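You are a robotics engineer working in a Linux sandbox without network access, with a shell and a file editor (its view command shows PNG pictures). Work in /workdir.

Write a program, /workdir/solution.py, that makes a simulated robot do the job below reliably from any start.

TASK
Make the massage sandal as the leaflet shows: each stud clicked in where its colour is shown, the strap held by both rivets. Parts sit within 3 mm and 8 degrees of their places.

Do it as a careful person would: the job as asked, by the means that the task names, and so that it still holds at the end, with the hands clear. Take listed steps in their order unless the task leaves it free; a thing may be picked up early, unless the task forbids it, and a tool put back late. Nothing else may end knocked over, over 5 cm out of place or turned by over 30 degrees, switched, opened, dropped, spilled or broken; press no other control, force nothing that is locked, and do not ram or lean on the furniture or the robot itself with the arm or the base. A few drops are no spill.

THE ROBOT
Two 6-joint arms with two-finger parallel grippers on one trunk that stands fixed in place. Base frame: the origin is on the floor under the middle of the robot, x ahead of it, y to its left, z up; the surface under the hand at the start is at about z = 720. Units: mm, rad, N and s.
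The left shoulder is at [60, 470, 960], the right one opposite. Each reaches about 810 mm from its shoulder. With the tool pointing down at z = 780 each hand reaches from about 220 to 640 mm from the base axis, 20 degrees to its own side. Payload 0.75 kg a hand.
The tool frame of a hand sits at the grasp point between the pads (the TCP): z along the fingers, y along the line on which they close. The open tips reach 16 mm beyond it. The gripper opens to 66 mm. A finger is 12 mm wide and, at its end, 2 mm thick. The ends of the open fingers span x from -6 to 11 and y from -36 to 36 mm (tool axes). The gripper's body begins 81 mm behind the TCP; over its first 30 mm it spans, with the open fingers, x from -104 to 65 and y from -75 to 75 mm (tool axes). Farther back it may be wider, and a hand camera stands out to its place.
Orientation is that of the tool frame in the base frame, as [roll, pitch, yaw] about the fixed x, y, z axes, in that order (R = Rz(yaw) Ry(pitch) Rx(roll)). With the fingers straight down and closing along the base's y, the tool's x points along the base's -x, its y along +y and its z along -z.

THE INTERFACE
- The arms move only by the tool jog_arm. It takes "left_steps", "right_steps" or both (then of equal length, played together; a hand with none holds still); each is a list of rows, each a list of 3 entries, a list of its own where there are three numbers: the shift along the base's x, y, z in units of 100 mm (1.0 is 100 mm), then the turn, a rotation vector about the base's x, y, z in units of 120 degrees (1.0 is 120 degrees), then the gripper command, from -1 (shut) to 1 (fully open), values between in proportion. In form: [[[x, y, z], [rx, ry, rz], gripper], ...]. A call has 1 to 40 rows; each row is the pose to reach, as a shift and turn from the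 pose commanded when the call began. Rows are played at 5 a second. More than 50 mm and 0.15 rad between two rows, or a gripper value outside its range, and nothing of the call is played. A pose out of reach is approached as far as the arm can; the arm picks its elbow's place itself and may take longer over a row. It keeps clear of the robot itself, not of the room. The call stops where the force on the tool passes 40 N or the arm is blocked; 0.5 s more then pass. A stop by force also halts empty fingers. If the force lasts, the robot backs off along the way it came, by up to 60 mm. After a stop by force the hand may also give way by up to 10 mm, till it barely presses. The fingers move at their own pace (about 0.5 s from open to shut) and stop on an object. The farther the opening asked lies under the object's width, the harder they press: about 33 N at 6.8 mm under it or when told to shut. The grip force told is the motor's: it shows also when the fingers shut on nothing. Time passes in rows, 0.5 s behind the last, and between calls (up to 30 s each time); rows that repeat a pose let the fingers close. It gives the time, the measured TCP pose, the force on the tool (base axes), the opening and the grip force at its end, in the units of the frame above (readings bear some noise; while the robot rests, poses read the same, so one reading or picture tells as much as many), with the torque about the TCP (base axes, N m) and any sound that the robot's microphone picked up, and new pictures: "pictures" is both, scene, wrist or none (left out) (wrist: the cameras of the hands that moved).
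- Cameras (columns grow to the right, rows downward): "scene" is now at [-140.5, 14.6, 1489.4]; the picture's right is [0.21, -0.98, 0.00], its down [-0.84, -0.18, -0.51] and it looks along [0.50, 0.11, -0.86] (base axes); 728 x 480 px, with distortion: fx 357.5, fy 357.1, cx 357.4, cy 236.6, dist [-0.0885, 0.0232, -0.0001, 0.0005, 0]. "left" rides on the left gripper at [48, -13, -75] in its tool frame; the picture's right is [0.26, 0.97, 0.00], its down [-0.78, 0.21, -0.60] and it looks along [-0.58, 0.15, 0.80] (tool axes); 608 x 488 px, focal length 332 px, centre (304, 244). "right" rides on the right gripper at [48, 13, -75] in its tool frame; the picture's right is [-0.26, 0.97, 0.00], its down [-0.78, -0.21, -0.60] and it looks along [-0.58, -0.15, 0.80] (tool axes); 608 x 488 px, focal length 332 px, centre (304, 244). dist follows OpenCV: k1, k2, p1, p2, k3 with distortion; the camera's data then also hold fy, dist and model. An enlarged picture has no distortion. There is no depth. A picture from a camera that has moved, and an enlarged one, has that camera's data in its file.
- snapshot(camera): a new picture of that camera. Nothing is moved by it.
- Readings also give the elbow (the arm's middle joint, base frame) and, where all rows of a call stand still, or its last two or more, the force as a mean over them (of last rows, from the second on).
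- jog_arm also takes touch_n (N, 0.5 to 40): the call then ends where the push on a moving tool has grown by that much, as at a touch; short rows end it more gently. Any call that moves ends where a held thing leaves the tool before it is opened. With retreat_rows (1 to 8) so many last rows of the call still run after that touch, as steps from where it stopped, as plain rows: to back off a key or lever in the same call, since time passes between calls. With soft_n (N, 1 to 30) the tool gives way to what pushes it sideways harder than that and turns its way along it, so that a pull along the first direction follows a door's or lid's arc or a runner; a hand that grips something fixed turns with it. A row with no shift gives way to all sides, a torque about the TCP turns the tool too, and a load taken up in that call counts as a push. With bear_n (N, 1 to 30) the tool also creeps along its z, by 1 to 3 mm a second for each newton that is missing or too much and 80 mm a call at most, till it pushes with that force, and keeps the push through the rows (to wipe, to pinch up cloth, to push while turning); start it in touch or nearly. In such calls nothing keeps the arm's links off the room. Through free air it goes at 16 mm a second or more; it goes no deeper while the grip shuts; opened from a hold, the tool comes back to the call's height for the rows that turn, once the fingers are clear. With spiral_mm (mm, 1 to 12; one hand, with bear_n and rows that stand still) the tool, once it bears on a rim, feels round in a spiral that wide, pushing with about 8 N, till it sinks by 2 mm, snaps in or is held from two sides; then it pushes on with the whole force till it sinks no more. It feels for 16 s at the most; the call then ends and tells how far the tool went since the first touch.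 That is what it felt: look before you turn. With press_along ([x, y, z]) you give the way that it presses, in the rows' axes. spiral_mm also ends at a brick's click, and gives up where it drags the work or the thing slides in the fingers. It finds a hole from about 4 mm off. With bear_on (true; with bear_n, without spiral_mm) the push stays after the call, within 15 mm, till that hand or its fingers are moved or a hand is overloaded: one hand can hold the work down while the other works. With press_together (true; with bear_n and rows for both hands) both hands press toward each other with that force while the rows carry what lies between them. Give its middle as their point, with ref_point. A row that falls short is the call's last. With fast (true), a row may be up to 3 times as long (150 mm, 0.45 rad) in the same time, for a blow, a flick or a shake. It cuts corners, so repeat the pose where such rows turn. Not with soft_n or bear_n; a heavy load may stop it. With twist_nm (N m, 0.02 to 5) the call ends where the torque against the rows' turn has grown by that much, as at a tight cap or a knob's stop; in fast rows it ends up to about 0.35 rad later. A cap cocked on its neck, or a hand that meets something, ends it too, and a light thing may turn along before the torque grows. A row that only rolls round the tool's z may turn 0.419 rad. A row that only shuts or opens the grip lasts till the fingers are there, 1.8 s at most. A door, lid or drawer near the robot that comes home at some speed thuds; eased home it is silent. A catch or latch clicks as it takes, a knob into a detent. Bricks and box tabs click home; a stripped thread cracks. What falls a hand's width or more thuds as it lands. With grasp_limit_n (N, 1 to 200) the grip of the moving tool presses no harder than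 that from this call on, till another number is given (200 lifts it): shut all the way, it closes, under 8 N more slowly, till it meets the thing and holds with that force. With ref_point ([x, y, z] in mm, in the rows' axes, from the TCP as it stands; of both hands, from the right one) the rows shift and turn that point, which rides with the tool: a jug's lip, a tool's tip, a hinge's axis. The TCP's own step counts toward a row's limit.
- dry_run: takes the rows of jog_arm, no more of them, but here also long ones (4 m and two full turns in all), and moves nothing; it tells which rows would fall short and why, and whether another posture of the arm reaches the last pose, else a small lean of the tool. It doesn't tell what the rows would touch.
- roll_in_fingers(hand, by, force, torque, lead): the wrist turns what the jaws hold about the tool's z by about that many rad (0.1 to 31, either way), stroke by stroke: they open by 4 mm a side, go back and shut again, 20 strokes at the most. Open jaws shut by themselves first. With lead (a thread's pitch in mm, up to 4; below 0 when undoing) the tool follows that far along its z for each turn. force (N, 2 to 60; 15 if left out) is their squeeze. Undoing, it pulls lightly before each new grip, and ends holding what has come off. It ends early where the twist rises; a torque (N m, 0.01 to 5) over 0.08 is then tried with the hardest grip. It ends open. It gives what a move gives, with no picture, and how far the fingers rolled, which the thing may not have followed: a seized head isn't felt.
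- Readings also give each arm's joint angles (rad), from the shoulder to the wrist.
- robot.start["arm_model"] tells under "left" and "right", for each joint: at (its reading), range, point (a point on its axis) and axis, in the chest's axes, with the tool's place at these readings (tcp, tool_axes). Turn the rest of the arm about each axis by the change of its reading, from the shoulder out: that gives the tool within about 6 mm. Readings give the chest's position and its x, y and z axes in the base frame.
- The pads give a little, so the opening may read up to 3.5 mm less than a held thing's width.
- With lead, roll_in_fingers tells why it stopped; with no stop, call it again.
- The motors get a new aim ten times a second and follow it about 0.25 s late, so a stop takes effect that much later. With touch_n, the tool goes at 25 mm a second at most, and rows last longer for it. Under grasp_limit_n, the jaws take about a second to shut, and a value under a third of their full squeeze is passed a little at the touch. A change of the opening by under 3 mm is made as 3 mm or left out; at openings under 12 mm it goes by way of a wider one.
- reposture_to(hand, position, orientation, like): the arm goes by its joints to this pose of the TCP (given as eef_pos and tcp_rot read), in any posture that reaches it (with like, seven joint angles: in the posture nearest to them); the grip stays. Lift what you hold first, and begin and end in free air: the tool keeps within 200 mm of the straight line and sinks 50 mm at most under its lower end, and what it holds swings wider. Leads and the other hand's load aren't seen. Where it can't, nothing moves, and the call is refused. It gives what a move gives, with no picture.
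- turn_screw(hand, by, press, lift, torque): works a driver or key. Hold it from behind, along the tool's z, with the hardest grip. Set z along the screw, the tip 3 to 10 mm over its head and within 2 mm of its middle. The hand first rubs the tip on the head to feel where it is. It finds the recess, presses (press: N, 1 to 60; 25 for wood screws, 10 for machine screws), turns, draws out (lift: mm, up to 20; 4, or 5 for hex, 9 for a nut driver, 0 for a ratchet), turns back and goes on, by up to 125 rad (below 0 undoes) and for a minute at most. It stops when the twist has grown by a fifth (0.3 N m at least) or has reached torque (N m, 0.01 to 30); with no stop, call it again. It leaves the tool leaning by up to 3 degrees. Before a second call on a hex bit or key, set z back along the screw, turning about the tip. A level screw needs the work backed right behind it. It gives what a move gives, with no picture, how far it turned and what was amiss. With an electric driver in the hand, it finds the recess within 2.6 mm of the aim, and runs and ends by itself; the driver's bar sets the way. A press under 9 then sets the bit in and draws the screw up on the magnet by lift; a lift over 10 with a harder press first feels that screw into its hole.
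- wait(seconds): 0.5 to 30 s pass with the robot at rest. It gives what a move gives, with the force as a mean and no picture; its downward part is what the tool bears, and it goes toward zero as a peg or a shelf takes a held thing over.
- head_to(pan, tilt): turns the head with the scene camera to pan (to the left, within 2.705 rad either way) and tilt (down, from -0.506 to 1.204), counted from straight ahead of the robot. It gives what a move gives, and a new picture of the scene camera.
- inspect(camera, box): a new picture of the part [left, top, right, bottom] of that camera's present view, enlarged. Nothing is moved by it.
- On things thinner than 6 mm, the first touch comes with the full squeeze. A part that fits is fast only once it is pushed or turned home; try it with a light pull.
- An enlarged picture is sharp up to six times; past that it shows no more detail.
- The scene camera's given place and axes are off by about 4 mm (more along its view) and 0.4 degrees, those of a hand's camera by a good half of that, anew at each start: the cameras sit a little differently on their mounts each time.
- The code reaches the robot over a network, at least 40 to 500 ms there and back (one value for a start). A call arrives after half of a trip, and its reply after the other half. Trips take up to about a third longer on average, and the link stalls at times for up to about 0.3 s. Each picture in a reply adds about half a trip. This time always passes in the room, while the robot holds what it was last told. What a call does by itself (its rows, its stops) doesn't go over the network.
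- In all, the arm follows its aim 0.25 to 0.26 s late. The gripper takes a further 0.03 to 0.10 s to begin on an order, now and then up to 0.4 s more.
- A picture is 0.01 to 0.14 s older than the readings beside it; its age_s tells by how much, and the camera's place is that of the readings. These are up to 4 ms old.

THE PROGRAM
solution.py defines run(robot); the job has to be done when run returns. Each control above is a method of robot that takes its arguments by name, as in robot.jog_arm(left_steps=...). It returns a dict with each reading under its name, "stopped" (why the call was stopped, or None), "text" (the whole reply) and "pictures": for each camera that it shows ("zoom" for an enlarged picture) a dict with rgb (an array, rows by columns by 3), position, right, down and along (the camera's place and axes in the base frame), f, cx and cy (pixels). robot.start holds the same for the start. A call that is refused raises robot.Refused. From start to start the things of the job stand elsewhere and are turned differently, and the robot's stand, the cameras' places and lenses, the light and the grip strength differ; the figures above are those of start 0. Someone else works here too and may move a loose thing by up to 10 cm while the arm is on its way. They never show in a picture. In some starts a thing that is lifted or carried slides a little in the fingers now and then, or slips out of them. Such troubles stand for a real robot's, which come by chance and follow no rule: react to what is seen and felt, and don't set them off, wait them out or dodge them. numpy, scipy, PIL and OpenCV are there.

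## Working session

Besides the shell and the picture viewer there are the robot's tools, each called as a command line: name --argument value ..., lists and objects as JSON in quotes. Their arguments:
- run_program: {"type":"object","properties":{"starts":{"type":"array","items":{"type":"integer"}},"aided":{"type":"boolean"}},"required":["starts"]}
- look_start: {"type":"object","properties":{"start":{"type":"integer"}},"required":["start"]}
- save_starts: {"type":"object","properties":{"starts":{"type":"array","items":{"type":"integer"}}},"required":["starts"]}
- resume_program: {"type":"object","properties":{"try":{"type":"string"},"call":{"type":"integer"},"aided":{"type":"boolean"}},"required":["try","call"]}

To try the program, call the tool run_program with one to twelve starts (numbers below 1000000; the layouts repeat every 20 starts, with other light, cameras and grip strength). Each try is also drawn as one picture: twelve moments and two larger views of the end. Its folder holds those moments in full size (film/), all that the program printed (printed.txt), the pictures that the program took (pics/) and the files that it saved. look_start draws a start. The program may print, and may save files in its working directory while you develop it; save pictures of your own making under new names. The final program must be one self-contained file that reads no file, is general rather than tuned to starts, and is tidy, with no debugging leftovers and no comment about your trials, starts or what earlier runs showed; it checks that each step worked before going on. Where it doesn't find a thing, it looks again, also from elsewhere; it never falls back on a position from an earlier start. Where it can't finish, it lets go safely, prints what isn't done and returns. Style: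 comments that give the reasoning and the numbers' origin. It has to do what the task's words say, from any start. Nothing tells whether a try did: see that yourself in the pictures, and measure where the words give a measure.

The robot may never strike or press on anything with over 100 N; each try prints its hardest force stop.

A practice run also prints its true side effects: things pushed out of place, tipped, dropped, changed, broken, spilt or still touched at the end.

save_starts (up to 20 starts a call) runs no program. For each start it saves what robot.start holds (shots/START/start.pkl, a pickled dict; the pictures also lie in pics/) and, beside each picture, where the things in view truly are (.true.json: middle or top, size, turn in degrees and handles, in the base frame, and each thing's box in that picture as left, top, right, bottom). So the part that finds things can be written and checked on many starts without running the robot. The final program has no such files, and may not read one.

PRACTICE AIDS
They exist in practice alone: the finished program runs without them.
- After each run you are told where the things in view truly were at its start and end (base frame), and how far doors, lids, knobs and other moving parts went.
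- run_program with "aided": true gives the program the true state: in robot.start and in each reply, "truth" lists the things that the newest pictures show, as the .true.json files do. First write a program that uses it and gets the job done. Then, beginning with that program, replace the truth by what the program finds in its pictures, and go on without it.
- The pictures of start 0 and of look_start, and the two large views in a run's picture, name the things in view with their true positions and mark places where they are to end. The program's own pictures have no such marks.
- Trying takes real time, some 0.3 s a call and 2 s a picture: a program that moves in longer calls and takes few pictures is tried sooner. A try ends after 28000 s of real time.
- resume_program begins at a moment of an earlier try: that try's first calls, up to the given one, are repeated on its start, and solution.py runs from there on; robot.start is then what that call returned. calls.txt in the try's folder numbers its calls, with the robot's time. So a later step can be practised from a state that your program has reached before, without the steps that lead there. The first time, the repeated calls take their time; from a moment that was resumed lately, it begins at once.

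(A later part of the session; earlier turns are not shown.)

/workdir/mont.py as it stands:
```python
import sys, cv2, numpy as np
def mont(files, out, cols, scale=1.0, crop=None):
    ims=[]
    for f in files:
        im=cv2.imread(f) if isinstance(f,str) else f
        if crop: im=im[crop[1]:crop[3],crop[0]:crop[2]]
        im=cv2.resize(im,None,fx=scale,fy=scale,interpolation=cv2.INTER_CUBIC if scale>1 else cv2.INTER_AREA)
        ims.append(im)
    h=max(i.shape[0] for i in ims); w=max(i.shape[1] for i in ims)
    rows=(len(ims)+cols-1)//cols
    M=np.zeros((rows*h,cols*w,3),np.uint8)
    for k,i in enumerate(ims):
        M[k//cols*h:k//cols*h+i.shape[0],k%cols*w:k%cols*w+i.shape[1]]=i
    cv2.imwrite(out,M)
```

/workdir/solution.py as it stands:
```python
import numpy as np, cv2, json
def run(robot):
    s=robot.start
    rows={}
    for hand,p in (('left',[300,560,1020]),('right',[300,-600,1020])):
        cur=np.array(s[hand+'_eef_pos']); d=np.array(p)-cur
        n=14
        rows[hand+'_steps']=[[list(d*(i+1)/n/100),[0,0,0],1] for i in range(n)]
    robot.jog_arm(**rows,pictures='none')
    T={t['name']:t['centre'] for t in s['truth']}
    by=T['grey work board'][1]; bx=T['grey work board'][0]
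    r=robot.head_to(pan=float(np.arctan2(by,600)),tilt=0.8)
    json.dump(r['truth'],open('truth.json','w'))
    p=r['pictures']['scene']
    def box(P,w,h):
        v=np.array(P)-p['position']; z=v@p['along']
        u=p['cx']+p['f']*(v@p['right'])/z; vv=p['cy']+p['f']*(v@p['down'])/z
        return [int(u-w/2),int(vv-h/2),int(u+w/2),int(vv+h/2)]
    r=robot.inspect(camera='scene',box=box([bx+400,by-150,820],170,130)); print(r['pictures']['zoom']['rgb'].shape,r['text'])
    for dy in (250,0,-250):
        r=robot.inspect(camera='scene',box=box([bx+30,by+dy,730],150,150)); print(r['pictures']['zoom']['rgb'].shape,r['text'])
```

```bash
cd /workdir; ls runs; ls runs/*start20 runs/*start20/pics; cat runs/*start20/printed.txt
```

```text
002_start1
003_start20
003_start22
003_start23
003_start24
003_start25
003_start26
003_start27
003_start28
003_start29
003_start30
runs/003_start20:
calls.txt
film
film.png
pics
printed.txt
solution.py
truth.json

runs/003_start20/pics:
000_left.json
000_left.png
000_right.json
000_right.png
000_scene.json
000_scene.png
002_scene.json
002_scene.png
003_zoom.json
003_zoom.png
004_zoom.json
004_zoom.png
005_zoom.json
005_zoom.png
006_zoom.json
006_zoom.png
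(479, 728, 3) 3.58 times; it has an f, cx and cy of its own
(479, 728, 3) 3.12 times; it has an f, cx and cy of its own
(479, 728, 3) 3.16 times; it has an f, cx and cy of its own
(479, 728, 3) 3.10 times; it has an f, cx and cy of its own
```

```bash
cd /workdir; python3 -c "
from mont import mont
import glob
fs=sorted(glob.glob('runs/003_start*/pics/003_zoom.png'))
mont(fs[:9],'v/a.png',3,0.9,crop=(60,0,660,400))
"
```

```text
(no output)
```

View /workdir/v/a.png

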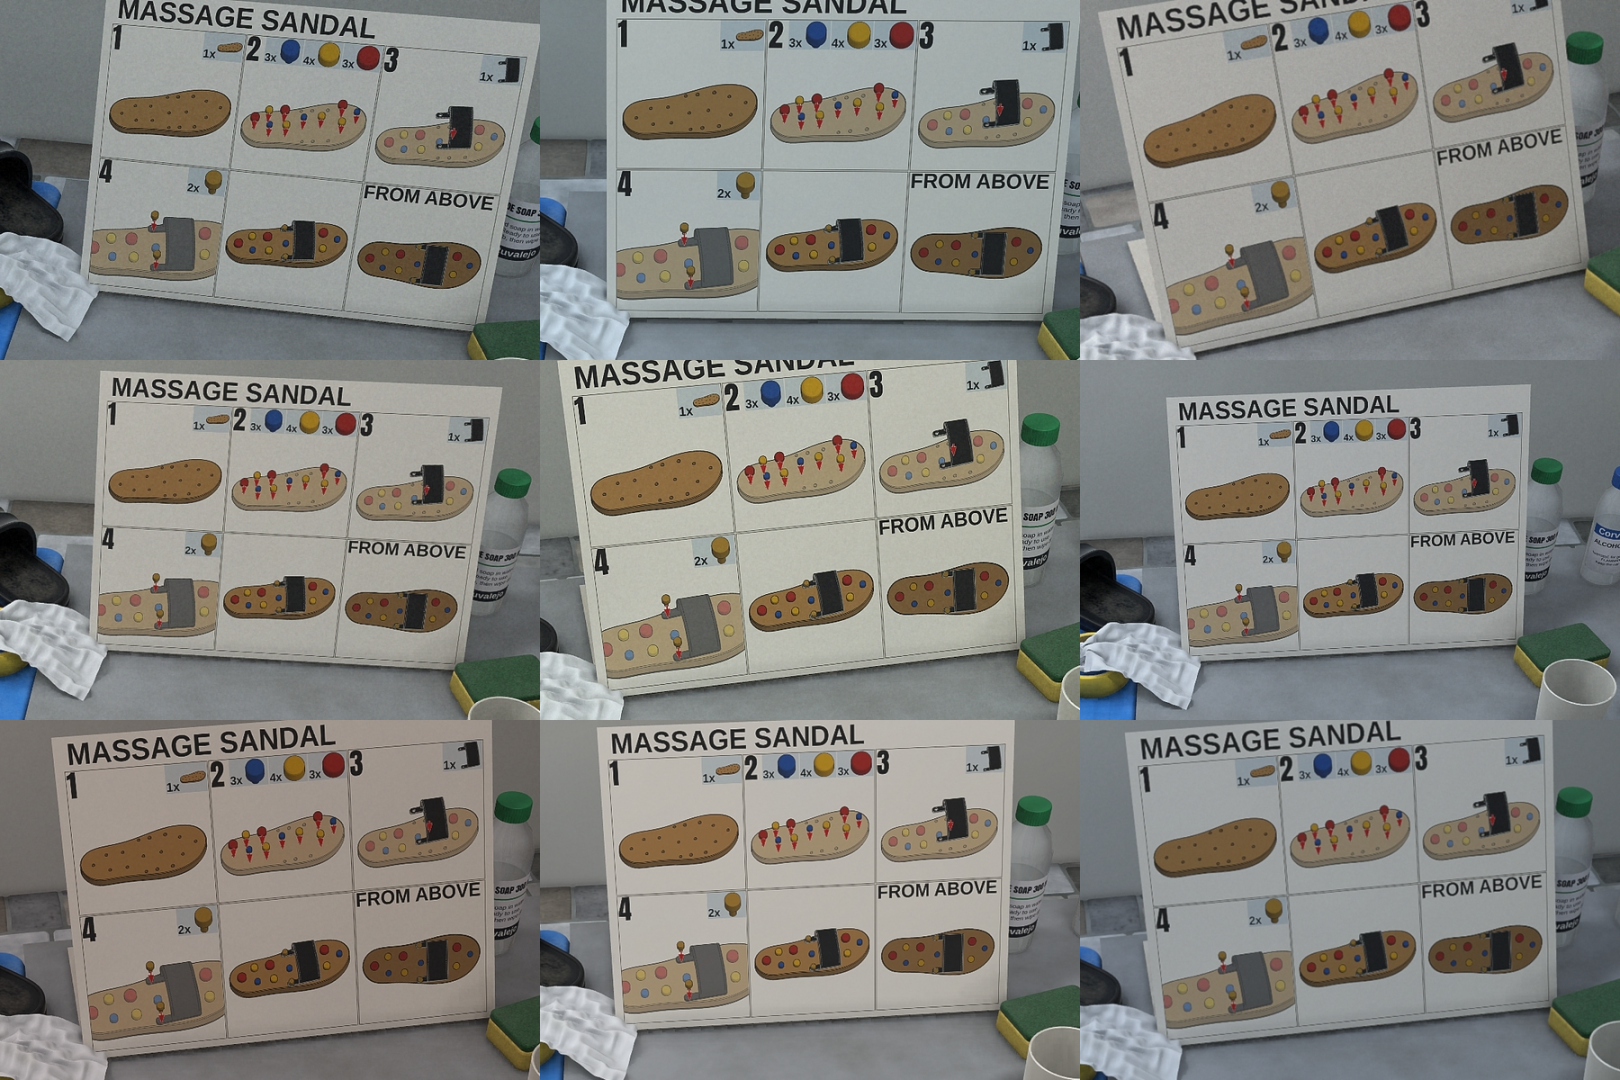

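```bash
cd /workdir; cat > dev.py <<'E'
import json, cv2, numpy as np
def load(png):
    p=json.load(open(png[:-4]+'.json'))
    for k in ('position','right','down','along'): p[k]=np.array(p[k],float)
    p['rgb']=cv2.imread(png)[:,:,::-1].copy()
    return p
def proj(p,P):
    v=np.asarray(P,float)-p['position']; z=v@p['along']
    return np.stack([p['cx']+p['f']*(v@p['right'])/z,p['cy']+p.get('fy',p['f'])*(v@p['down'])/z],-1)
def ray(p,uv):
    uv=np.asarray(uv,float)
    return p['along']+(uv[...,0:1]-p['cx'])/p['f']*p['right']+(uv[...,1:2]-p['cy'])/p.get('fy',p['f'])*p['down']
def onz(p,uv,z):
    d=ray(p,uv); return p['position']+d*((z-p['position'][2])/d[...,2:3])
def save(f,rgb): cv2.imwrite(f,np.ascontiguousarray(rgb[:,:,::-1]))
E
python3 - <<'E'
from dev import *
np.set_printoptions(precision=2,suppress=True)
p=load('runs/002_start1/pics/013_zoom.png')
print({k:v for k,v in p.items() if k!='rgb'})
g=p['rgb'][:,:,0].astype(float)
wood=((p['rgb'][:,:,0].astype(int)-p['rgb'][:,:,2])>40).astype(np.uint8)
n,l,st,c=cv2.connectedComponentsWithStats((g<110).astype(np.uint8))
H=[]
for i in range(1,n):
    if 60<st[i,4]<400:
        P=onz(p,c[i],754.); w=st[i,2]*np.linalg.norm(P-p['position'])/p['f']
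        H.append(list(P[:2])+[w,np.sqrt(st[i,4])*np.linalg.norm(P-p['position'])/p['f']])
H=np.array(H); H=H[np.argsort(-H[:,1])]
print(np.c_[-(H[:,1]-(H[0,1]+H[-1,1])/2),H[:,0]-H[0,0],H[:,2:]]); print(H[0],H[-1])
# outline
cs,_=cv2.findContours(wood,cv2.RETR_EXTERNAL,cv2.CHAIN_APPROX_NONE); c=max(cs,key=cv2.contourArea)[:,0]
P=onz(p,c,753.); print(P.min(0),P.max(0))
p=load('runs/002_start1/pics/014_zoom.png')
for nm,uv,z in [('lugL',(205,314),742),('lugR',(465,395),742)]: print(nm,onz(p,uv,z))
E
```

```text
{'position': array([-123.3,   -0.1, 1511. ]), 'right': array([-0., -1.,  0.]), 'down': array([-0.68,  0.  , -0.73]), 'along': array([ 0.73, -0.  , -0.68]), 'f': 2310.8, 'cx': 366.5, 'cy': -132.5, 'age_s': 0.05}
[[-111.7     0.      5.89    4.76]
 [ -79.78   18.12    6.36    4.7 ]
 [ -79.69  -18.98    6.21    4.79]
 [ -44.84   16.16    5.92    4.78]
 [ -42.76  -20.88    5.78    4.83]
 [  -6.04   37.21    5.99    4.63]
 [  -5.75  -40.79    5.7     4.83]
 [  -3.93   -2.87    5.84    4.79]
 [  17.87   37.22    7.28    5.43]
 [  18.16  -40.78    7.33    5.71]
 [  34.92   -1.79    5.85    4.71]
 [  51.79   37.18    6.86    5.44]
 [  52.08  -40.8     6.93    5.69]
 [  78.92  -17.78    6.22    4.83]
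 [  80.76   24.29    5.96    4.72]
 [ 111.7     6.23    6.33    4.8 ]]
[475.63 111.15   5.89   4.76] [ 481.86 -112.26    6.33    4.8 ]
[ 420.88 -156.25  753.  ] [531.32 156.95 753.  ]
lugL [327.45 100.39 742.  ]
lugR [302.58  26.68 742.  ]
```

```bash
cd /workdir; mkdir -p src; cat > src/base0.py <<'E'
import numpy as np, cv2, json, pickle
from scipy.spatial.transform import Rotation as Rot
LOG=open('log.txt','w')
def log(*a):
    print(*[np.round(x,2).tolist() if isinstance(x,(np.ndarray,float)) else x for x in a],file=LOG,flush=True)
def rpy(v): return Rot.from_euler('xyz',v).as_matrix()
def rv(v): return Rot.from_rotvec(v).as_matrix()
def vec(R): return Rot.from_matrix(R).as_rotvec()
DOWN=np.diag([-1.,1,-1])
def Rz(a): return rv([0,0,a])
def Ry(a): return rv([0,a,0])
def Rx(a): return rv([a,0,0])
class Bot:
    def __init__(s,robot):
        s.r=robot; s.last=robot.start; s.g={'left':1,'right':1}
    def pose(s,h): return np.array(s.last[h+'_eef_pos']),rpy(s.last[h+'_tcp_rot'])
    def rel(s,h,d,w=(0,0,0),g=None,step=40,n=None,hold=0,pictures='none',**kw):
        if g is not None: s.g[h]=g
        d=np.array(d,float); w=np.array(w,float)
        n=n or max(1,int(np.ceil(max(np.linalg.norm(d)/step,np.linalg.norm(w)/0.13))))
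        rows=[[(d*min(i+1,n)/n/100).tolist(),(w*min(i+1,n)/n/2.0944).tolist(),s.g[h]] for i in range(n+hold)]
        s.last=s.r.jog_arm(**{h+'_steps':rows},pictures=pictures,**kw)
        return s.last
    def go(s,h,p,R=None,**kw):
        p0,R0=s.pose(h)
        return s.rel(h,np.array(p)-p0,vec(R@R0.T) if R is not None else (0,0,0),**kw)
    def zoom(s,cam,P,w,pic):
        v=np.array(P)-pic['position']; z=v@pic['along']
        u=pic['cx']+pic['f']*(v@pic['right'])/z; vv=pic['cy']+pic['f']*(v@pic['down'])/z
        H,W=pic['rgb'].shape[:2]; h=w*H/W
        l=int(np.clip(u-w/2,0,W-w)); t=int(np.clip(vv-h/2,0,H-h))
        return s.r.inspect(camera=cam,box=[l,t,l+int(w),t+int(h)])['pictures']['zoom']
E
cat > src/e1.py <<'E'
def run(robot):
    b=Bot(robot)
    b.go('left',[300,560,1020])
    p=robot.head_to(pan=0,tilt=0.8)['pictures']['scene']
    # side view: tool y along the scene camera's ray
    P=np.array([380,-60,960.]); d=P-p['position']; d/=np.linalg.norm(d)
    z=np.array([0,1,0.]); z-=d*(d@z); z/=np.linalg.norm(z)
    for k,R in enumerate([np.c_[np.cross(-d,z),-d,z], np.c_[d,np.cross(z,d),z]]):
        log(R)
        for g in (1,-1):
            r=b.go('right',P,R,g=g,hold=3,pictures='wrist'); log(r['text'])
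            Pp,Rp=b.pose('right')
            if g==1: b.zoom('scene',Pp-Rp[:,2]*90,230,p)
            b.zoom('scene',Pp-Rp[:,2]*25,120,p)
E
cat src/base0.py src/e1.py > solution.py
```

```text
(no output)
```

run_program --starts '[1]'

```text
start 1: the program ran to its end; ended at 17 s after 12 calls; force stops 0; side effects: none; picture: runs/004_start1/film.png
truly, at the start (base frame, mm): wooden sandal sole middle [472.0, 0.0, 742.0], turned -90.0 degrees; black sandal strap middle [339.0, 54.0, 763.0], turned -18.0 degrees; large red massage stud middle [420.0, 210.0, 747.0], turned -90.0 degrees; medium yellow massage stud middle [370.0, 260.0, 746.0], turned -90.0 degrees; small blue massage stud middle [420.0, -210.0, 746.0], turned -90.0 degrees; large red massage stud middle [540.0, -210.0, 740.0], turned 88.0 degrees; medium yellow massage stud middle [537.0, 178.0, 738.0], turned -80.0 degrees; small blue massage stud middle [384.0, 155.0, 736.0], turned 49.0 degrees; medium yellow massage stud middle [517.0, -245.0, 738.0], turned -35.0 degrees; large red massage stud middle [488.0, 319.0, 741.0], turned 81.0 degrees; medium yellow massage stud middle [434.0, -305.0, 738.0], turned 5.0 degrees; small blue massage stud middle [420.0, 260.0, 746.0], turned -90.0 degrees; brass rivet middle [335.0, -180.0, 736.0], turned 5.0 degrees; brass rivet middle [310.0, -242.0, 736.0], turned 19.0 degrees; grey work board middle [410.0, 0.0, 732.0], turned -90.0 degrees
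truly, at the end (base frame, mm): wooden sandal sole middle [472.0, 0.0, 742.0], turned -90.0 degrees; black sandal strap middle [339.0, 54.0, 763.0], turned -18.0 degrees; large red massage stud middle [420.0, 210.0, 747.0], turned -90.0 degrees; medium yellow massage stud middle [370.0, 260.0, 746.0], turned -90.0 degrees; small blue massage stud middle [420.0, -210.0, 746.0], turned -90.0 degrees; large red massage stud middle [540.0, -210.0, 740.0], turned 88.0 degrees; medium yellow massage stud middle [537.0, 178.0, 738.0], turned -80.0 degrees; small blue massage stud middle [384.0, 155.0, 736.0], turned 49.0 degrees; medium yellow massage stud middle [517.0, -245.0, 738.0], turned -35.0 degrees; large red massage stud middle [488.0, 319.0, 741.0], turned 81.0 degrees; medium yellow massage stud middle [434.0, -305.0, 738.0], turned 5.0 degrees; small blue massage stud middle [420.0, 260.0, 746.0], turned -90.0 degrees; brass rivet middle [335.0, -180.0, 736.0], turned 5.0 degrees; brass rivet middle [310.0, -242.0, 736.0], turned 19.0 degrees; grey work board middle [410.0, 0.0, 732.0], turned -90.0 degrees; cream brush cup middle [610.0, -370.0, 768.0], turned -90.0 degrees
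```

```bash
cd /workdir; d=runs/004_start1; ls $d/pics | grep png | tr '\n' ' '; grep -E "^right_(eef|tcp|grip|joint)" $d/log.txt; python3 -c "
from mont import mont
import glob
mont(sorted(glob.glob('$d/pics/*_zoom.png')),'v/a.png',2)
"
```

```text
000_left.png 000_right.png 000_scene.png 002_scene.png 003_right.png 004_zoom.png 005_zoom.png 006_right.png 008_zoom.png 009_right.png 010_zoom.png 011_zoom.png 013_right.png 014_zoom.png right_eef_pos: [377.3, -61.2, 963.2]
right_tcp_rot: [1.646, 0.737, 3.14]
right_grip_width: 65.9
right_joint angles: [0.599, 0.44, 0.0, 2.016, 2.068, 1.129, -1.717]
right_eef_pos: [381.0, -61.0, 960.2]
right_tcp_rot: [1.639, 0.736, 3.137]
right_grip_width: 0.0
right_joint angles: [0.593, 0.457, 0.0, 2.002, 2.07, 1.138, -1.721]
right_eef_pos: [379.9, -59.7, 958.4]
right_tcp_rot: [-1.706, 1.042, -0.155]
right_grip_width: 65.7
right_joint angles: [0.595, 0.457, 0.0, 1.995, 2.044, 1.127, -3.061]
right_eef_pos: [380.4, -59.2, 958.3]
right_tcp_rot: [-1.717, 1.033, -0.159]
right_grip_width: 0.0
right_joint angles: [0.593, 0.457, 0.0, 1.988, 2.032, 1.122, -3.06]
```

View /workdir/v/a.png

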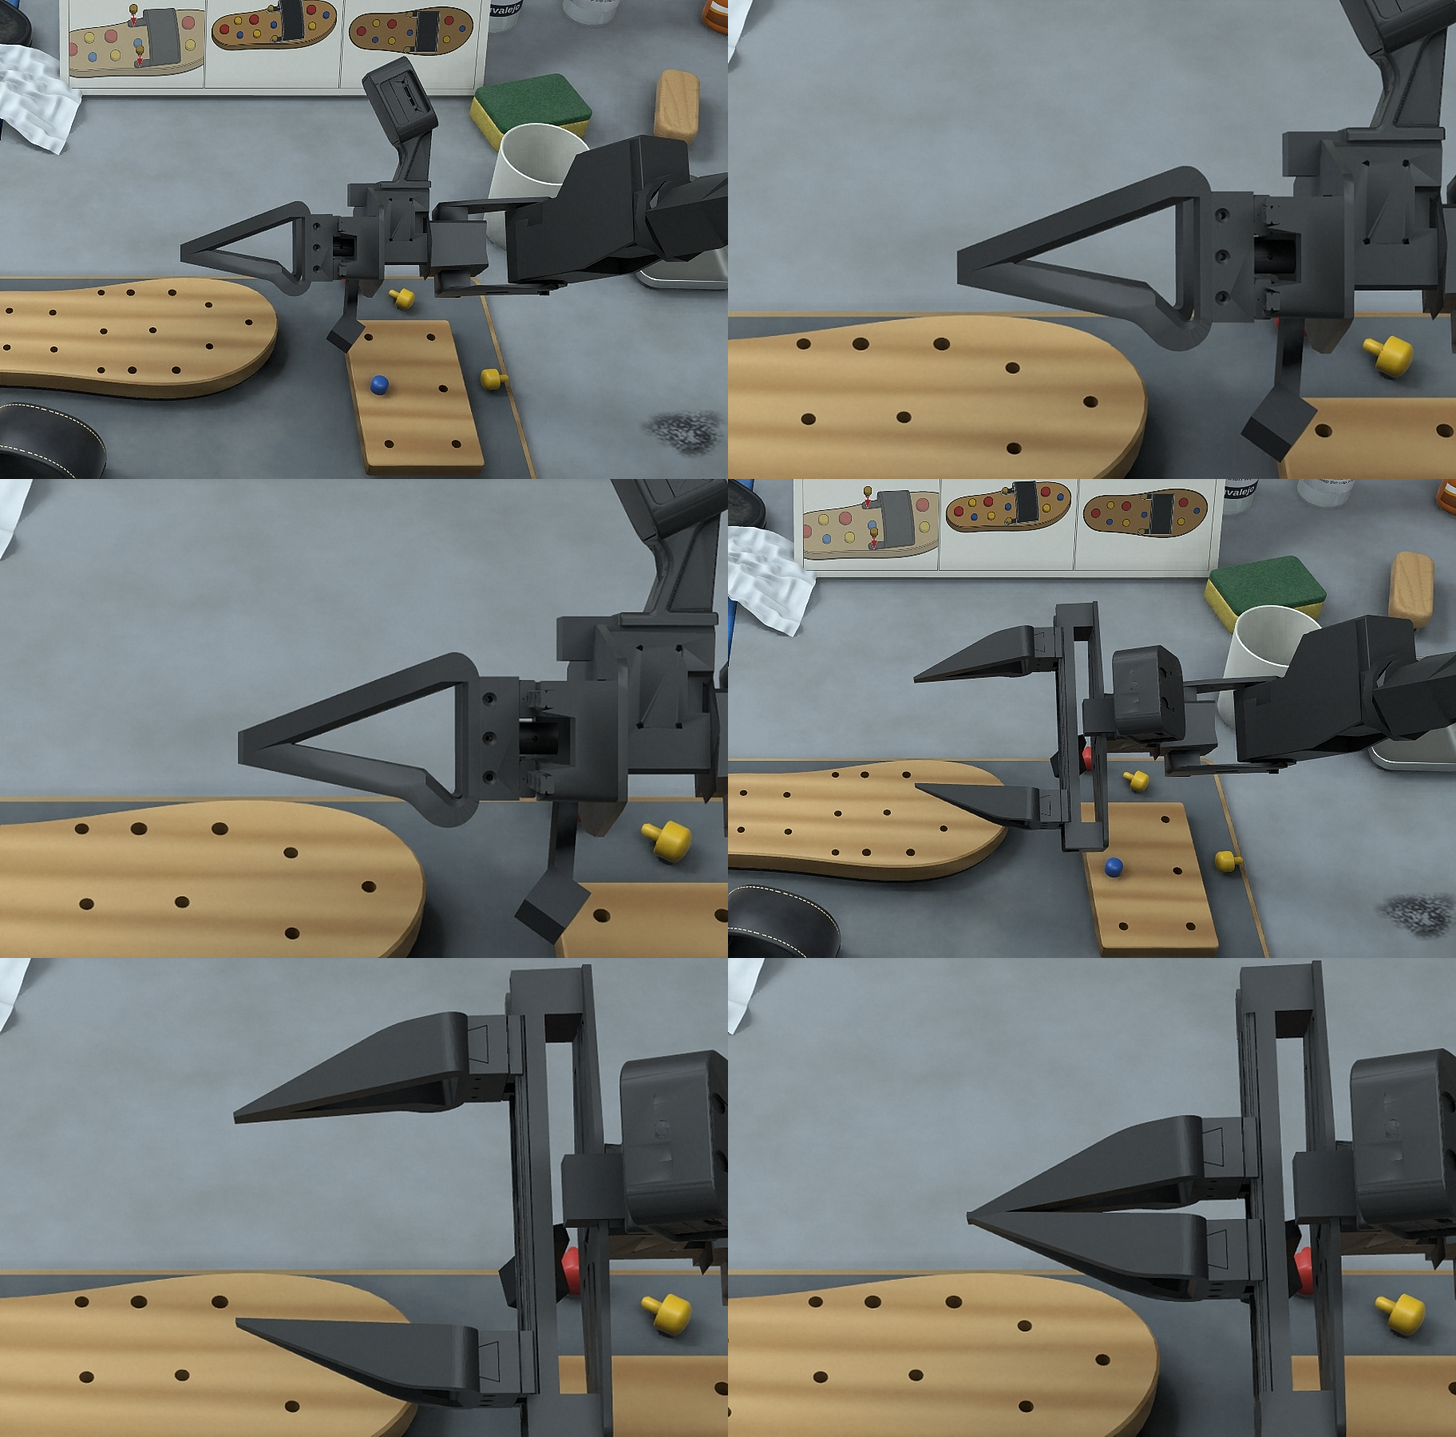

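```bash
cd /workdir; python3 - <<'E'
from dev import *
from scipy.spatial.transform import Rotation as Rot
np.set_printoptions(precision=1,suppress=True)
d='runs/004_start1/pics/'
def tool(p,uv,P,rot,ax,off=0):
    R=Rot.from_euler('xyz',rot).as_matrix(); r=ray(p,uv)
    o=R.T@(p['position']-P); r=R.T@r
    return o+r*(off-o[ax])/r[ax]
p=load(d+'004_zoom.png'); P=[377.3,-61.2,963.2]; rot=[1.646,.737,3.14]
for nm,uv,off in [('tip-',(181,243),-33),('tip+',(181,261),-33),('root-',(298,201),-45),('root+',(296,294),-45),('cube',(327,339),13),('cube',(347,352),13),('cube',(364,333),13),('d405',(362,72),0),('d405',(405,57),0),('d405',(437,120),0),('d405',(388,143),0),('rail',(335,213),-70),('rail',(335,280),-70),('rail',(383,283),-70),('blk',(349,185),0),('wrist',(440,296),0),('wrist',(545,293),0),('link',(508,283),0),('link',(510,205),0)]:
    print(nm,tool(p,uv,P,rot,1,off))
p=load(d+'014_zoom.png'); P=[380.4,-59.2,958.3]; rot=[-1.717,1.033,-.159]
for nm,uv in [('tip',(968-728,1213-958)),('tip',(968-728,1222-958)),('o',(1150-728,1122-958)),('o',(1190-728,1116-958)),('in',(1150-728,1205-958)),('in',(1150-728,1215-958)),('o',(1150-728,1298-958)),('rail',(1240-728,970-958)),('rail',(1320-728,963-958))]:
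    print(nm,tool(p,uv,P,rot,0,0))
from mont import mont
mont([d+'003_right.png',d+'006_right.png'],'v/a.png',2)
E
```

```text
tip- [  1.8 -33.   16.9]
tip+ [ 13.3 -33.   16.9]
root- [-25.5 -45.  -58.4]
root+ [ 34.5 -45.  -56.9]
cube [ 59.2  13.  -70.6]
cube [ 66.8  13.  -82.3]
cube [ 55.5  13.  -92.4]
d405 [-102.3    0.   -93.7]
d405 [-111.2    0.  -119.6]
d405 [ -72.7    0.  -138.4]
d405 [ -58.9    0.  -109.1]
rail [-18.5 -70.  -84.8]
rail [ 26.  -70.  -84.6]
rail [  27.9  -70.  -116. ]
blk [-33.4   0.  -85.6]
wrist [  33.8    0.  -139.4]
wrist [  31.7    0.  -201.2]
link [  25.8    0.  -179.6]
link [ -21.1    0.  -181.2]
tip [ 0.   2.9 15. ]
tip [ 0.   5.9 15.1]
o [  0.  -25.2 -43.5]
o [  0.  -26.8 -56.2]
in [  0.    1.9 -42.4]
in [  0.    5.1 -42.3]
o [  0.   31.6 -41.2]
rail [  0.  -74.8 -74.4]
rail [   0.   -76.3 -100. ]
```

View /workdir/v/a.png

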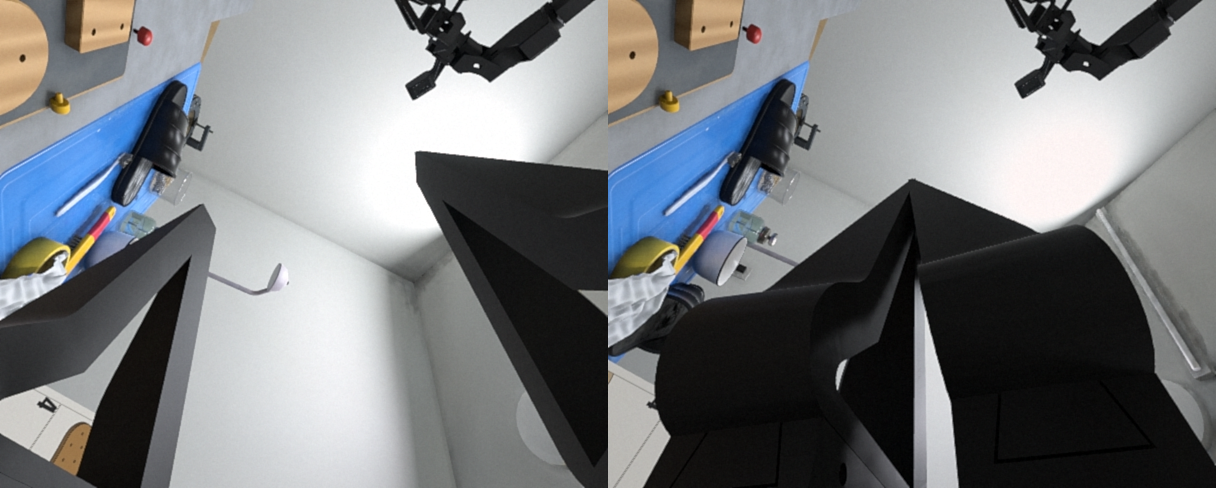

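```bash
cd /workdir; cat > src/kin0.py <<'E'
SIDE={'left':1,'right':-1}
UP,FORE,HAND,BEND=305.9,300.0,199.8,0.1974
LIM=np.array([[-3.05,3.05],[-1.81,1.22],[0.035,3.10],[-3.05,3.05],[-1.83,2.19],[-3.05,3.05]])
def shoulder(h): return np.array([60.,470*SIDE[h],960])
def fk(h,q):
    m=-SIDE[h]; A=Rz(m*q[0]); F=A@Ry(q[1]+q[2])
    W=shoulder(h)+A@Ry(q[1]+BEND)@[0,0,UP]+F@[0,0,FORE]
    R=F@Rz(m*q[3])@Ry(q[4])@Rz(m*q[5])
    return W+R[:,2]*HAND,R
def ik(h,P,R):
    m=-SIDE[h]; w=P-R[:,2]*HAND-shoulder(h); d=np.linalg.norm(w)
    if d>UP+FORE-1: return []
    az=np.arctan2(w[1],w[0]); e=np.arccos((d*d-UP*UP-FORE*FORE)/(2*UP*FORE))
    q1=np.arctan2(np.hypot(w[0],w[1]),w[2])-np.arctan2(FORE*np.sin(e),UP+FORE*np.cos(e))-BEND; q2=e+BEND
    M=(Rz(az)@Ry(q1+q2)).T@R; out=[]
    for s in (1,-1):
        q=np.array([m*az,q1,q2,m*np.arctan2(s*M[1,2],s*M[0,2]),s*np.arccos(np.clip(M[2,2],-1,1)),m*np.arctan2(s*M[2,1],-s*M[2,0])])
        if np.all(q>LIM[:,0]) and np.all(q<LIM[:,1]): out.append(q)
    return out
def joints(b,h): return np.delete(np.array(b.last[h+'_joint angles']),2)
def lean(az,tilt):
    # tilt>0: camera side down, pointing along az
    return Rz(az)@Ry(-tilt)@DOWN
def jmove(b,h,P,R,q=None,pictures='none',hold=1,**kw):
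    q0=joints(b,h)
    if q is None: q=min(ik(h,np.array(P,float),R),key=lambda q:np.abs(q-q0).sum())
    p0,R0=b.pose(h); n=2
    while True:
        S=[fk(h,q0+(q-q0)*i/n) for i in range(n+1)]
        if max(max(np.linalg.norm(a[0]-c[0])/40,np.linalg.norm(vec(a[1]@c[1].T))/0.13) for a,c in zip(S,S[1:]))<1: break
        n+=1
    S=S+[S[-1]]*hold
    for k in range(0,len(S)-1,40):
        a=S[k]
        rows=[[((p-a[0])/100).tolist(),(vec(Q@a[1].T)/2.0944).tolist(),b.g[h]] for p,Q in S[k+1:k+41]]
        b.last=b.r.jog_arm(**{h+'_steps':rows},pictures=pictures if k+41>=len(S) else 'none',**kw)
    log('jmove',q,joints(b,h),b.last['stopped'])
    return b.last
REC=[]
def rec(b,h,tag):
    r=b.last; REC.append((tag,h,{k:v for k,v in r.items()})); pickle.dump(REC,open('rec.pkl','wb'))
    log(tag,r['t'],r[h+'_eef_pos'],r[h+'_tcp_rot'],'F',r[h+'_force'],'w',r[h+'_grip_width'],r[h+'_finger_force'],r['stopped'])
E
cat > src/e2.py <<'E'
def run(robot):
    b=Bot(robot)
    b.go('left',[300,560,1020])
    h='right'
    for az,t,P in [(0,0,[450,-60,840]),(1.5,0,[450,-60,840]),(1.0,0,[450,-60,790]),(1.5,0.9,[470,-60,790]),(0.4,0.9,[470,-60,790]),(-1.5,-0.6,[440,-100,810]),(0,-0.6,[400,-100,810])]:
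        try: jmove(b,h,P,lean(az,t),pictures='wrist',hold=2); rec(b,h,'pose')
        except ValueError: log('no ik',az,t)
    jmove(b,h,[470,-60,790],lean(1.5,0.9),pictures='wrist',hold=2); rec(b,h,'base')
    for ax in range(3):
        for s in (1,1,1,-1,-1,-1,-1):
            d=np.zeros(3); d[ax]=s
            b.rel(h,d,hold=2,pictures='wrist'); rec(b,h,'step%d%+d'%(ax,s))
    jmove(b,h,[465,-60,800],lean(0,0),hold=2); rec(b,h,'above')
    b.rel(h,[0,0,-40],n=8,touch_n=6); rec(b,h,'touch'); log(b.last['text'])
    b.rel(h,[0,0,0],n=5,bear_n=10,pictures='wrist'); rec(b,h,'bear'); log(b.last['text'])
    b.rel(h,[-20,-30,0],n=8,bear_n=10,pictures='wrist'); rec(b,h,'drag'); log(b.last['text']); log([t for t in b.last['truth'] if 'sole' in t['name']])
    b.rel(h,[0,0,0],[0,0,0.4],n=8,bear_n=10,pictures='wrist'); rec(b,h,'turn'); log([t for t in b.last['truth'] if 'sole' in t['name']])
    b.rel(h,[0,0,50],pictures='wrist'); rec(b,h,'up')
E
cat src/base0.py src/kin0.py src/e2.py > solution.py
```

```text
(no output)
```

run_program --starts '[1]' --aided true

```text
start 1: the program ran to its end; ended at 81 s after 36 calls; force stops 0; side effects: none; picture: runs/005_start1/film.png
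truly, at the start (base frame, mm): wooden sandal sole middle [472.0, 0.0, 742.0], turned -90.0 degrees; black sandal strap middle [339.0, 54.0, 763.0], turned -18.0 degrees; large red massage stud middle [420.0, 210.0, 747.0], turned -90.0 degrees; medium yellow massage stud middle [370.0, 260.0, 746.0], turned -90.0 degrees; small blue massage stud middle [420.0, -210.0, 746.0], turned -90.0 degrees; large red massage stud middle [540.0, -210.0, 740.0], turned 88.0 degrees; medium yellow massage stud middle [537.0, 178.0, 738.0], turned -80.0 degrees; small blue massage stud middle [384.0, 155.0, 736.0], turned 49.0 degrees; medium yellow massage stud middle [517.0, -245.0, 738.0], turned -35.0 degrees; large red massage stud middle [488.0, 319.0, 741.0], turned 81.0 degrees; medium yellow massage stud middle [434.0, -305.0, 738.0], turned 5.0 degrees; small blue massage stud middle [420.0, 260.0, 746.0], turned -90.0 degrees; brass rivet middle [335.0, -180.0, 736.0], turned 5.0 degrees; brass rivet middle [310.0, -242.0, 736.0], turned 19.0 degrees; grey work board middle [410.0, 0.0, 732.0], turned -90.0 degrees
truly, at the end (base frame, mm): wooden sandal sole middle [474.0, -4.0, 742.0], turned -95.0 degrees; black sandal strap middle [339.0, 54.0, 763.0], turned -18.0 degrees; large red massage stud middle [420.0, 210.0, 747.0], turned -90.0 degrees; medium yellow massage stud middle [370.0, 260.0, 746.0], turned -90.0 degrees; small blue massage stud middle [420.0, -210.0, 746.0], turned -90.0 degrees; large red massage stud middle [540.0, -210.0, 740.0], turned 88.0 degrees; medium yellow massage stud middle [537.0, 178.0, 738.0], turned -80.0 degrees; small blue massage stud middle [384.0, 155.0, 736.0], turned 49.0 degrees; medium yellow massage stud middle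 [517.0, -245.0, 738.0], turned -35.0 degrees; large red massage stud middle [488.0, 319.0, 741.0], turned 81.0 degrees; medium yellow massage stud middle [434.0, -305.0, 738.0], turned 5.0 degrees; small blue massage stud middle [420.0, 260.0, 746.0], turned -90.0 degrees; brass rivet middle [335.0, -180.0, 736.0], turned 5.0 degrees; brass rivet middle [310.0, -242.0, 736.0], turned 19.0 degrees; grey work board middle [410.0, 0.0, 732.0], turned -90.0 degrees; cream brush cup middle [610.0, -370.0, 768.0], turned -90.0 degrees
```

```bash
cd /workdir; d=$(ls -d runs/*|tail -1); grep -vE "^(left_|chest|head|right_(elbow|joint|grip|finger|eef|tcp))" $d/log.txt | cut -c1-250
```

```text
jmove [0.81, 0.9, 0.87, 0.0, 1.37, 0.81] [0.81, 0.87, 0.9, 0.0, 1.36, 0.81] None
pose 4.5 [448.4, -62.7, 846.6] [3.137, 0.0, -3.142] F [-2.3, -1.7, 1.4] w 65.9 0.0 None
jmove [0.81, 0.9, 0.87, 0.0, 1.37, -0.69] [0.8, 0.91, 0.86, 0.02, 1.38, -0.69] None
pose 8.2 [448.5, -60.4, 837.4] [3.119, 0.002, -1.649] F [-1.9, -1.3, 1.8] w 65.9 0.1 None
jmove [0.81, 0.96, 0.92, 0.0, 1.26, -0.19] [0.81, 0.95, 0.94, -0.01, 1.25, -0.19] None
pose 10.4 [451.4, -61.8, 794.2] [-3.135, 0.009, -2.138] F [2.4, 1.6, 1.6] w 65.9 0.0 None
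jmove [0.57, 0.81, 1.54, 1.38, 0.7, -2.03] [0.58, 0.84, 1.53, 1.38, 0.7, -2.02] None
pose 14.5 [460.2, -56.1, 773.8] [3.096, 0.883, -1.663] F [0.9, 3.0, 0.7] w 65.9 0.1 None
jmove [0.92, 0.73, 1.71, 1.28, -0.42, -0.91] [0.78, 0.76, 1.63, 1.03, 0.03, -1.09] None
pose 17.0 [477.5, -52.9, 772.1] [-3.114, 0.743, -2.292] F [0.2, 0.1, 2.1] w 65.9 0.1 None
jmove [0.59, 0.66, 1.58, 0.8, 0.75, 1.52] [0.59, 0.7, 1.57, 0.76, 0.78, 1.57] None
pose 22.4 [434.0, -105.3, 792.2] [-3.086, -0.557, 1.618] F [0.4, 0.0, -2.8] w 65.9 0.1 None
jmove [0.69, 1.09, 0.72, 0.38, 1.8, 0.68] [0.66, 1.12, 0.6, 0.43, 1.9, 0.7] None
pose 26.3 [407.3, -97.5, 829.9] [3.1, -0.637, -3.126] F [-7.1, -6.1, 0.2] w 65.9 0.0 None
jmove [0.57, 0.81, 1.54, 1.38, 0.7, -2.03] [0.57, 0.84, 1.53, 1.38, 0.71, -2.03] None
base 32.3 [464.8, -61.5, 774.1] [3.096, 0.888, -1.669] F [4.1, 2.9, -1.3] w 65.9 0.0 None
step0+1 33.8 [465.0, -61.6, 774.1] [3.096, 0.888, -1.669] F [0.4, 0.5, 0.5] w 65.9 0.1 None
step0+1 35.3 [464.9, -61.7, 774.0] [3.095, 0.888, -1.672] F [0.5, 0.9, -1.0] w 65.9 0.0 None
step0+1 36.9 [465.0, -61.8, 774.0] [3.093, 0.886, -1.673] F [-0.1, -0.1, 0.4] w 65.9 0.0 None
step0-1 38.4 [465.0, -61.8, 774.0] [3.093, 0.886, -1.673] F [1.3, 0.5, 0.3] w 65.9 0.1 None
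step0-1 40.0 [465.2, -61.8, 774.0] [3.094, 0.886, -1.673] F [3.8, 1.9, -0.7] w 65.9 0.0 None
step0-1 41.5 [465.6, -61.8, 774.3] [3.098, 0.888, -1.67] F [4.4, 2.8, -1.3] w 65.9 0.0 None
step0-1 43.1 [463.8, -62.1, 774.2] [3.098, 0.887, -1.672] F [4.4, 1.6, -2.0] w 65.9 0.0 None
step1+1 44.6 [463.5, -61.8, 774.0] [3.1, 0.887, -1.668] F [3.6, 2.7, -2.6] w 65.9 0.1 None
step1+1 46.2 [463.7, -61.7, 773.8] [3.103, 0.885, -1.665] F [3.7, 2.1, -1.5] w 65.9 0.1 None
step1+1 47.7 [462.8, -60.5, 774.0] [3.103, 0.885, -1.663] F [2.1, 1.2, -1.2] w 65.9 0.0 None
step1-1 49.2 [462.8, -60.5, 774.0] [3.103, 0.885, -1.663] F [4.6, 3.0, -2.4] w 65.9 0.1 None
step1-1 50.8 [462.3, -60.9, 773.9] [3.107, 0.885, -1.66] F [4.0, 3.1, -2.2] w 65.9 0.0 None
step1-1 52.3 [462.5, -61.2, 773.7] [3.107, 0.885, -1.66] F [4.7, 2.7, -1.4] w 65.9 0.2 None
step1-1 53.9 [463.1, -62.0, 773.8] [3.107, 0.885, -1.662] F [3.1, 3.1, -2.4] w 65.9 0.0 None
step2+1 55.5 [463.1, -62.0, 773.8] [3.105, 0.885, -1.663] F [3.3, 2.6, -2.3] w 65.9 0.1 None
step2+1 57.0 [463.1, -62.1, 773.8] [3.105, 0.885, -1.663] F [2.4, 2.7, -2.5] w 65.9 0.1 None
step2+1 58.5 [463.1, -62.5, 774.4] [3.103, 0.883, -1.663] F [4.6, 3.8, -3.3] w 65.9 0.0 None
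step2-1 60.1 [463.9, -63.3, 774.5] [3.103, 0.883, -1.665] F [4.3, 3.4, -2.4] w 65.9 0.2 None
step2-1 61.6 [463.9, -63.2, 774.5] [3.107, 0.883, -1.664] F [4.9, 2.5, -2.2] w 65.9 0.1 None
step2-1 63.2 [464.0, -63.1, 774.7] [3.108, 0.883, -1.66] F [3.2, 1.5, -2.1] w 65.9 0.1 None
step2-1 64.8 [464.1, -63.0, 774.8] [3.11, 0.885, -1.66] F [1.4, 2.0, -1.2] w 65.9 0.0 None
jmove [0.79, 1.0, 0.81, 0.0, 1.33, 0.79] [0.8, 1.01, 0.74, -0.03, 1.4, 0.78] None
above 70.3 [467.8, -59.0, 813.2] [-3.115, 0.014, -3.12] F [-7.0, -7.0, -0.1] w 65.9 0.1 None
touch 72.7 [469.1, -57.5, 777.3] [-3.121, 0.019, -3.12] F [0.9, 1.1, 1.4] w 65.9 0.1 None
t: 72.7
right_force: [0.9, 1.1, 1.4]
right_torque: [-0.08, 0.06, 0.0]
right joints allow a turn about the tool's z of: [2.269, -3.84]
bear 74.5 [469.6, -57.7, 771.3] [-3.121, 0.021, -3.126] F [-5.3, -3.3, 13.1] w 65.9 0.0 None
t: 74.5
right_force: [-5.3, -3.3, 13.1]
right_mean force: [-3.16, -2.46, 7.69]
right_torque: [-0.61, 0.29, -0.17]
right joints allow a turn about the tool's z of: [2.269, -3.84]
drag 77.1 [452.7, -80.1, 772.0] [-3.136, 0.042, -3.11] F [7.4, 8.9, 11.6] w 65.4 0.1 None
t: 77.1
right_force: [7.4, 8.9, 11.6]
right_torque: [-0.4, 0.09, 0.06]
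right joints allow a turn about the tool's z of: [2.269, -3.84]
[{'name': 'wooden sandal sole', 'centre': [474.0, -4.0, 742.0], 'size': [276.0, 108.0, 24.0], 'yaw': -95.0, 'tilt': 0, 'foot_top_z': [730.0, 754.0]}]
turn 79.6 [444.9, -81.4, 771.2] [-3.131, 0.017, -2.728] F [-0.7, 3.7, 11.7] w 65.9 0.0 None
[{'name': 'wooden sandal sole', 'centre': [474.0, -4.0, 742.0], 'size': [276.0, 108.0, 24.0], 'yaw': -95.0, 'tilt': 0, 'foot_top_z': [730.0, 754.0]}]
up 81.0 [443.8, -93.1, 792.0] [-3.107, -0.028, -2.719] F [0.0, -0.6, -2.6] w 65.9 0.1 None
```

```bash
cd /workdir; d=runs/005_start1; python3 -c "
from mont import mont
import glob
fs=sorted(glob.glob('$d/pics/*_right.png'))[1:]
mont(fs[:6],'v/a.png',3,0.85)
"
```

```text
(no output)
```

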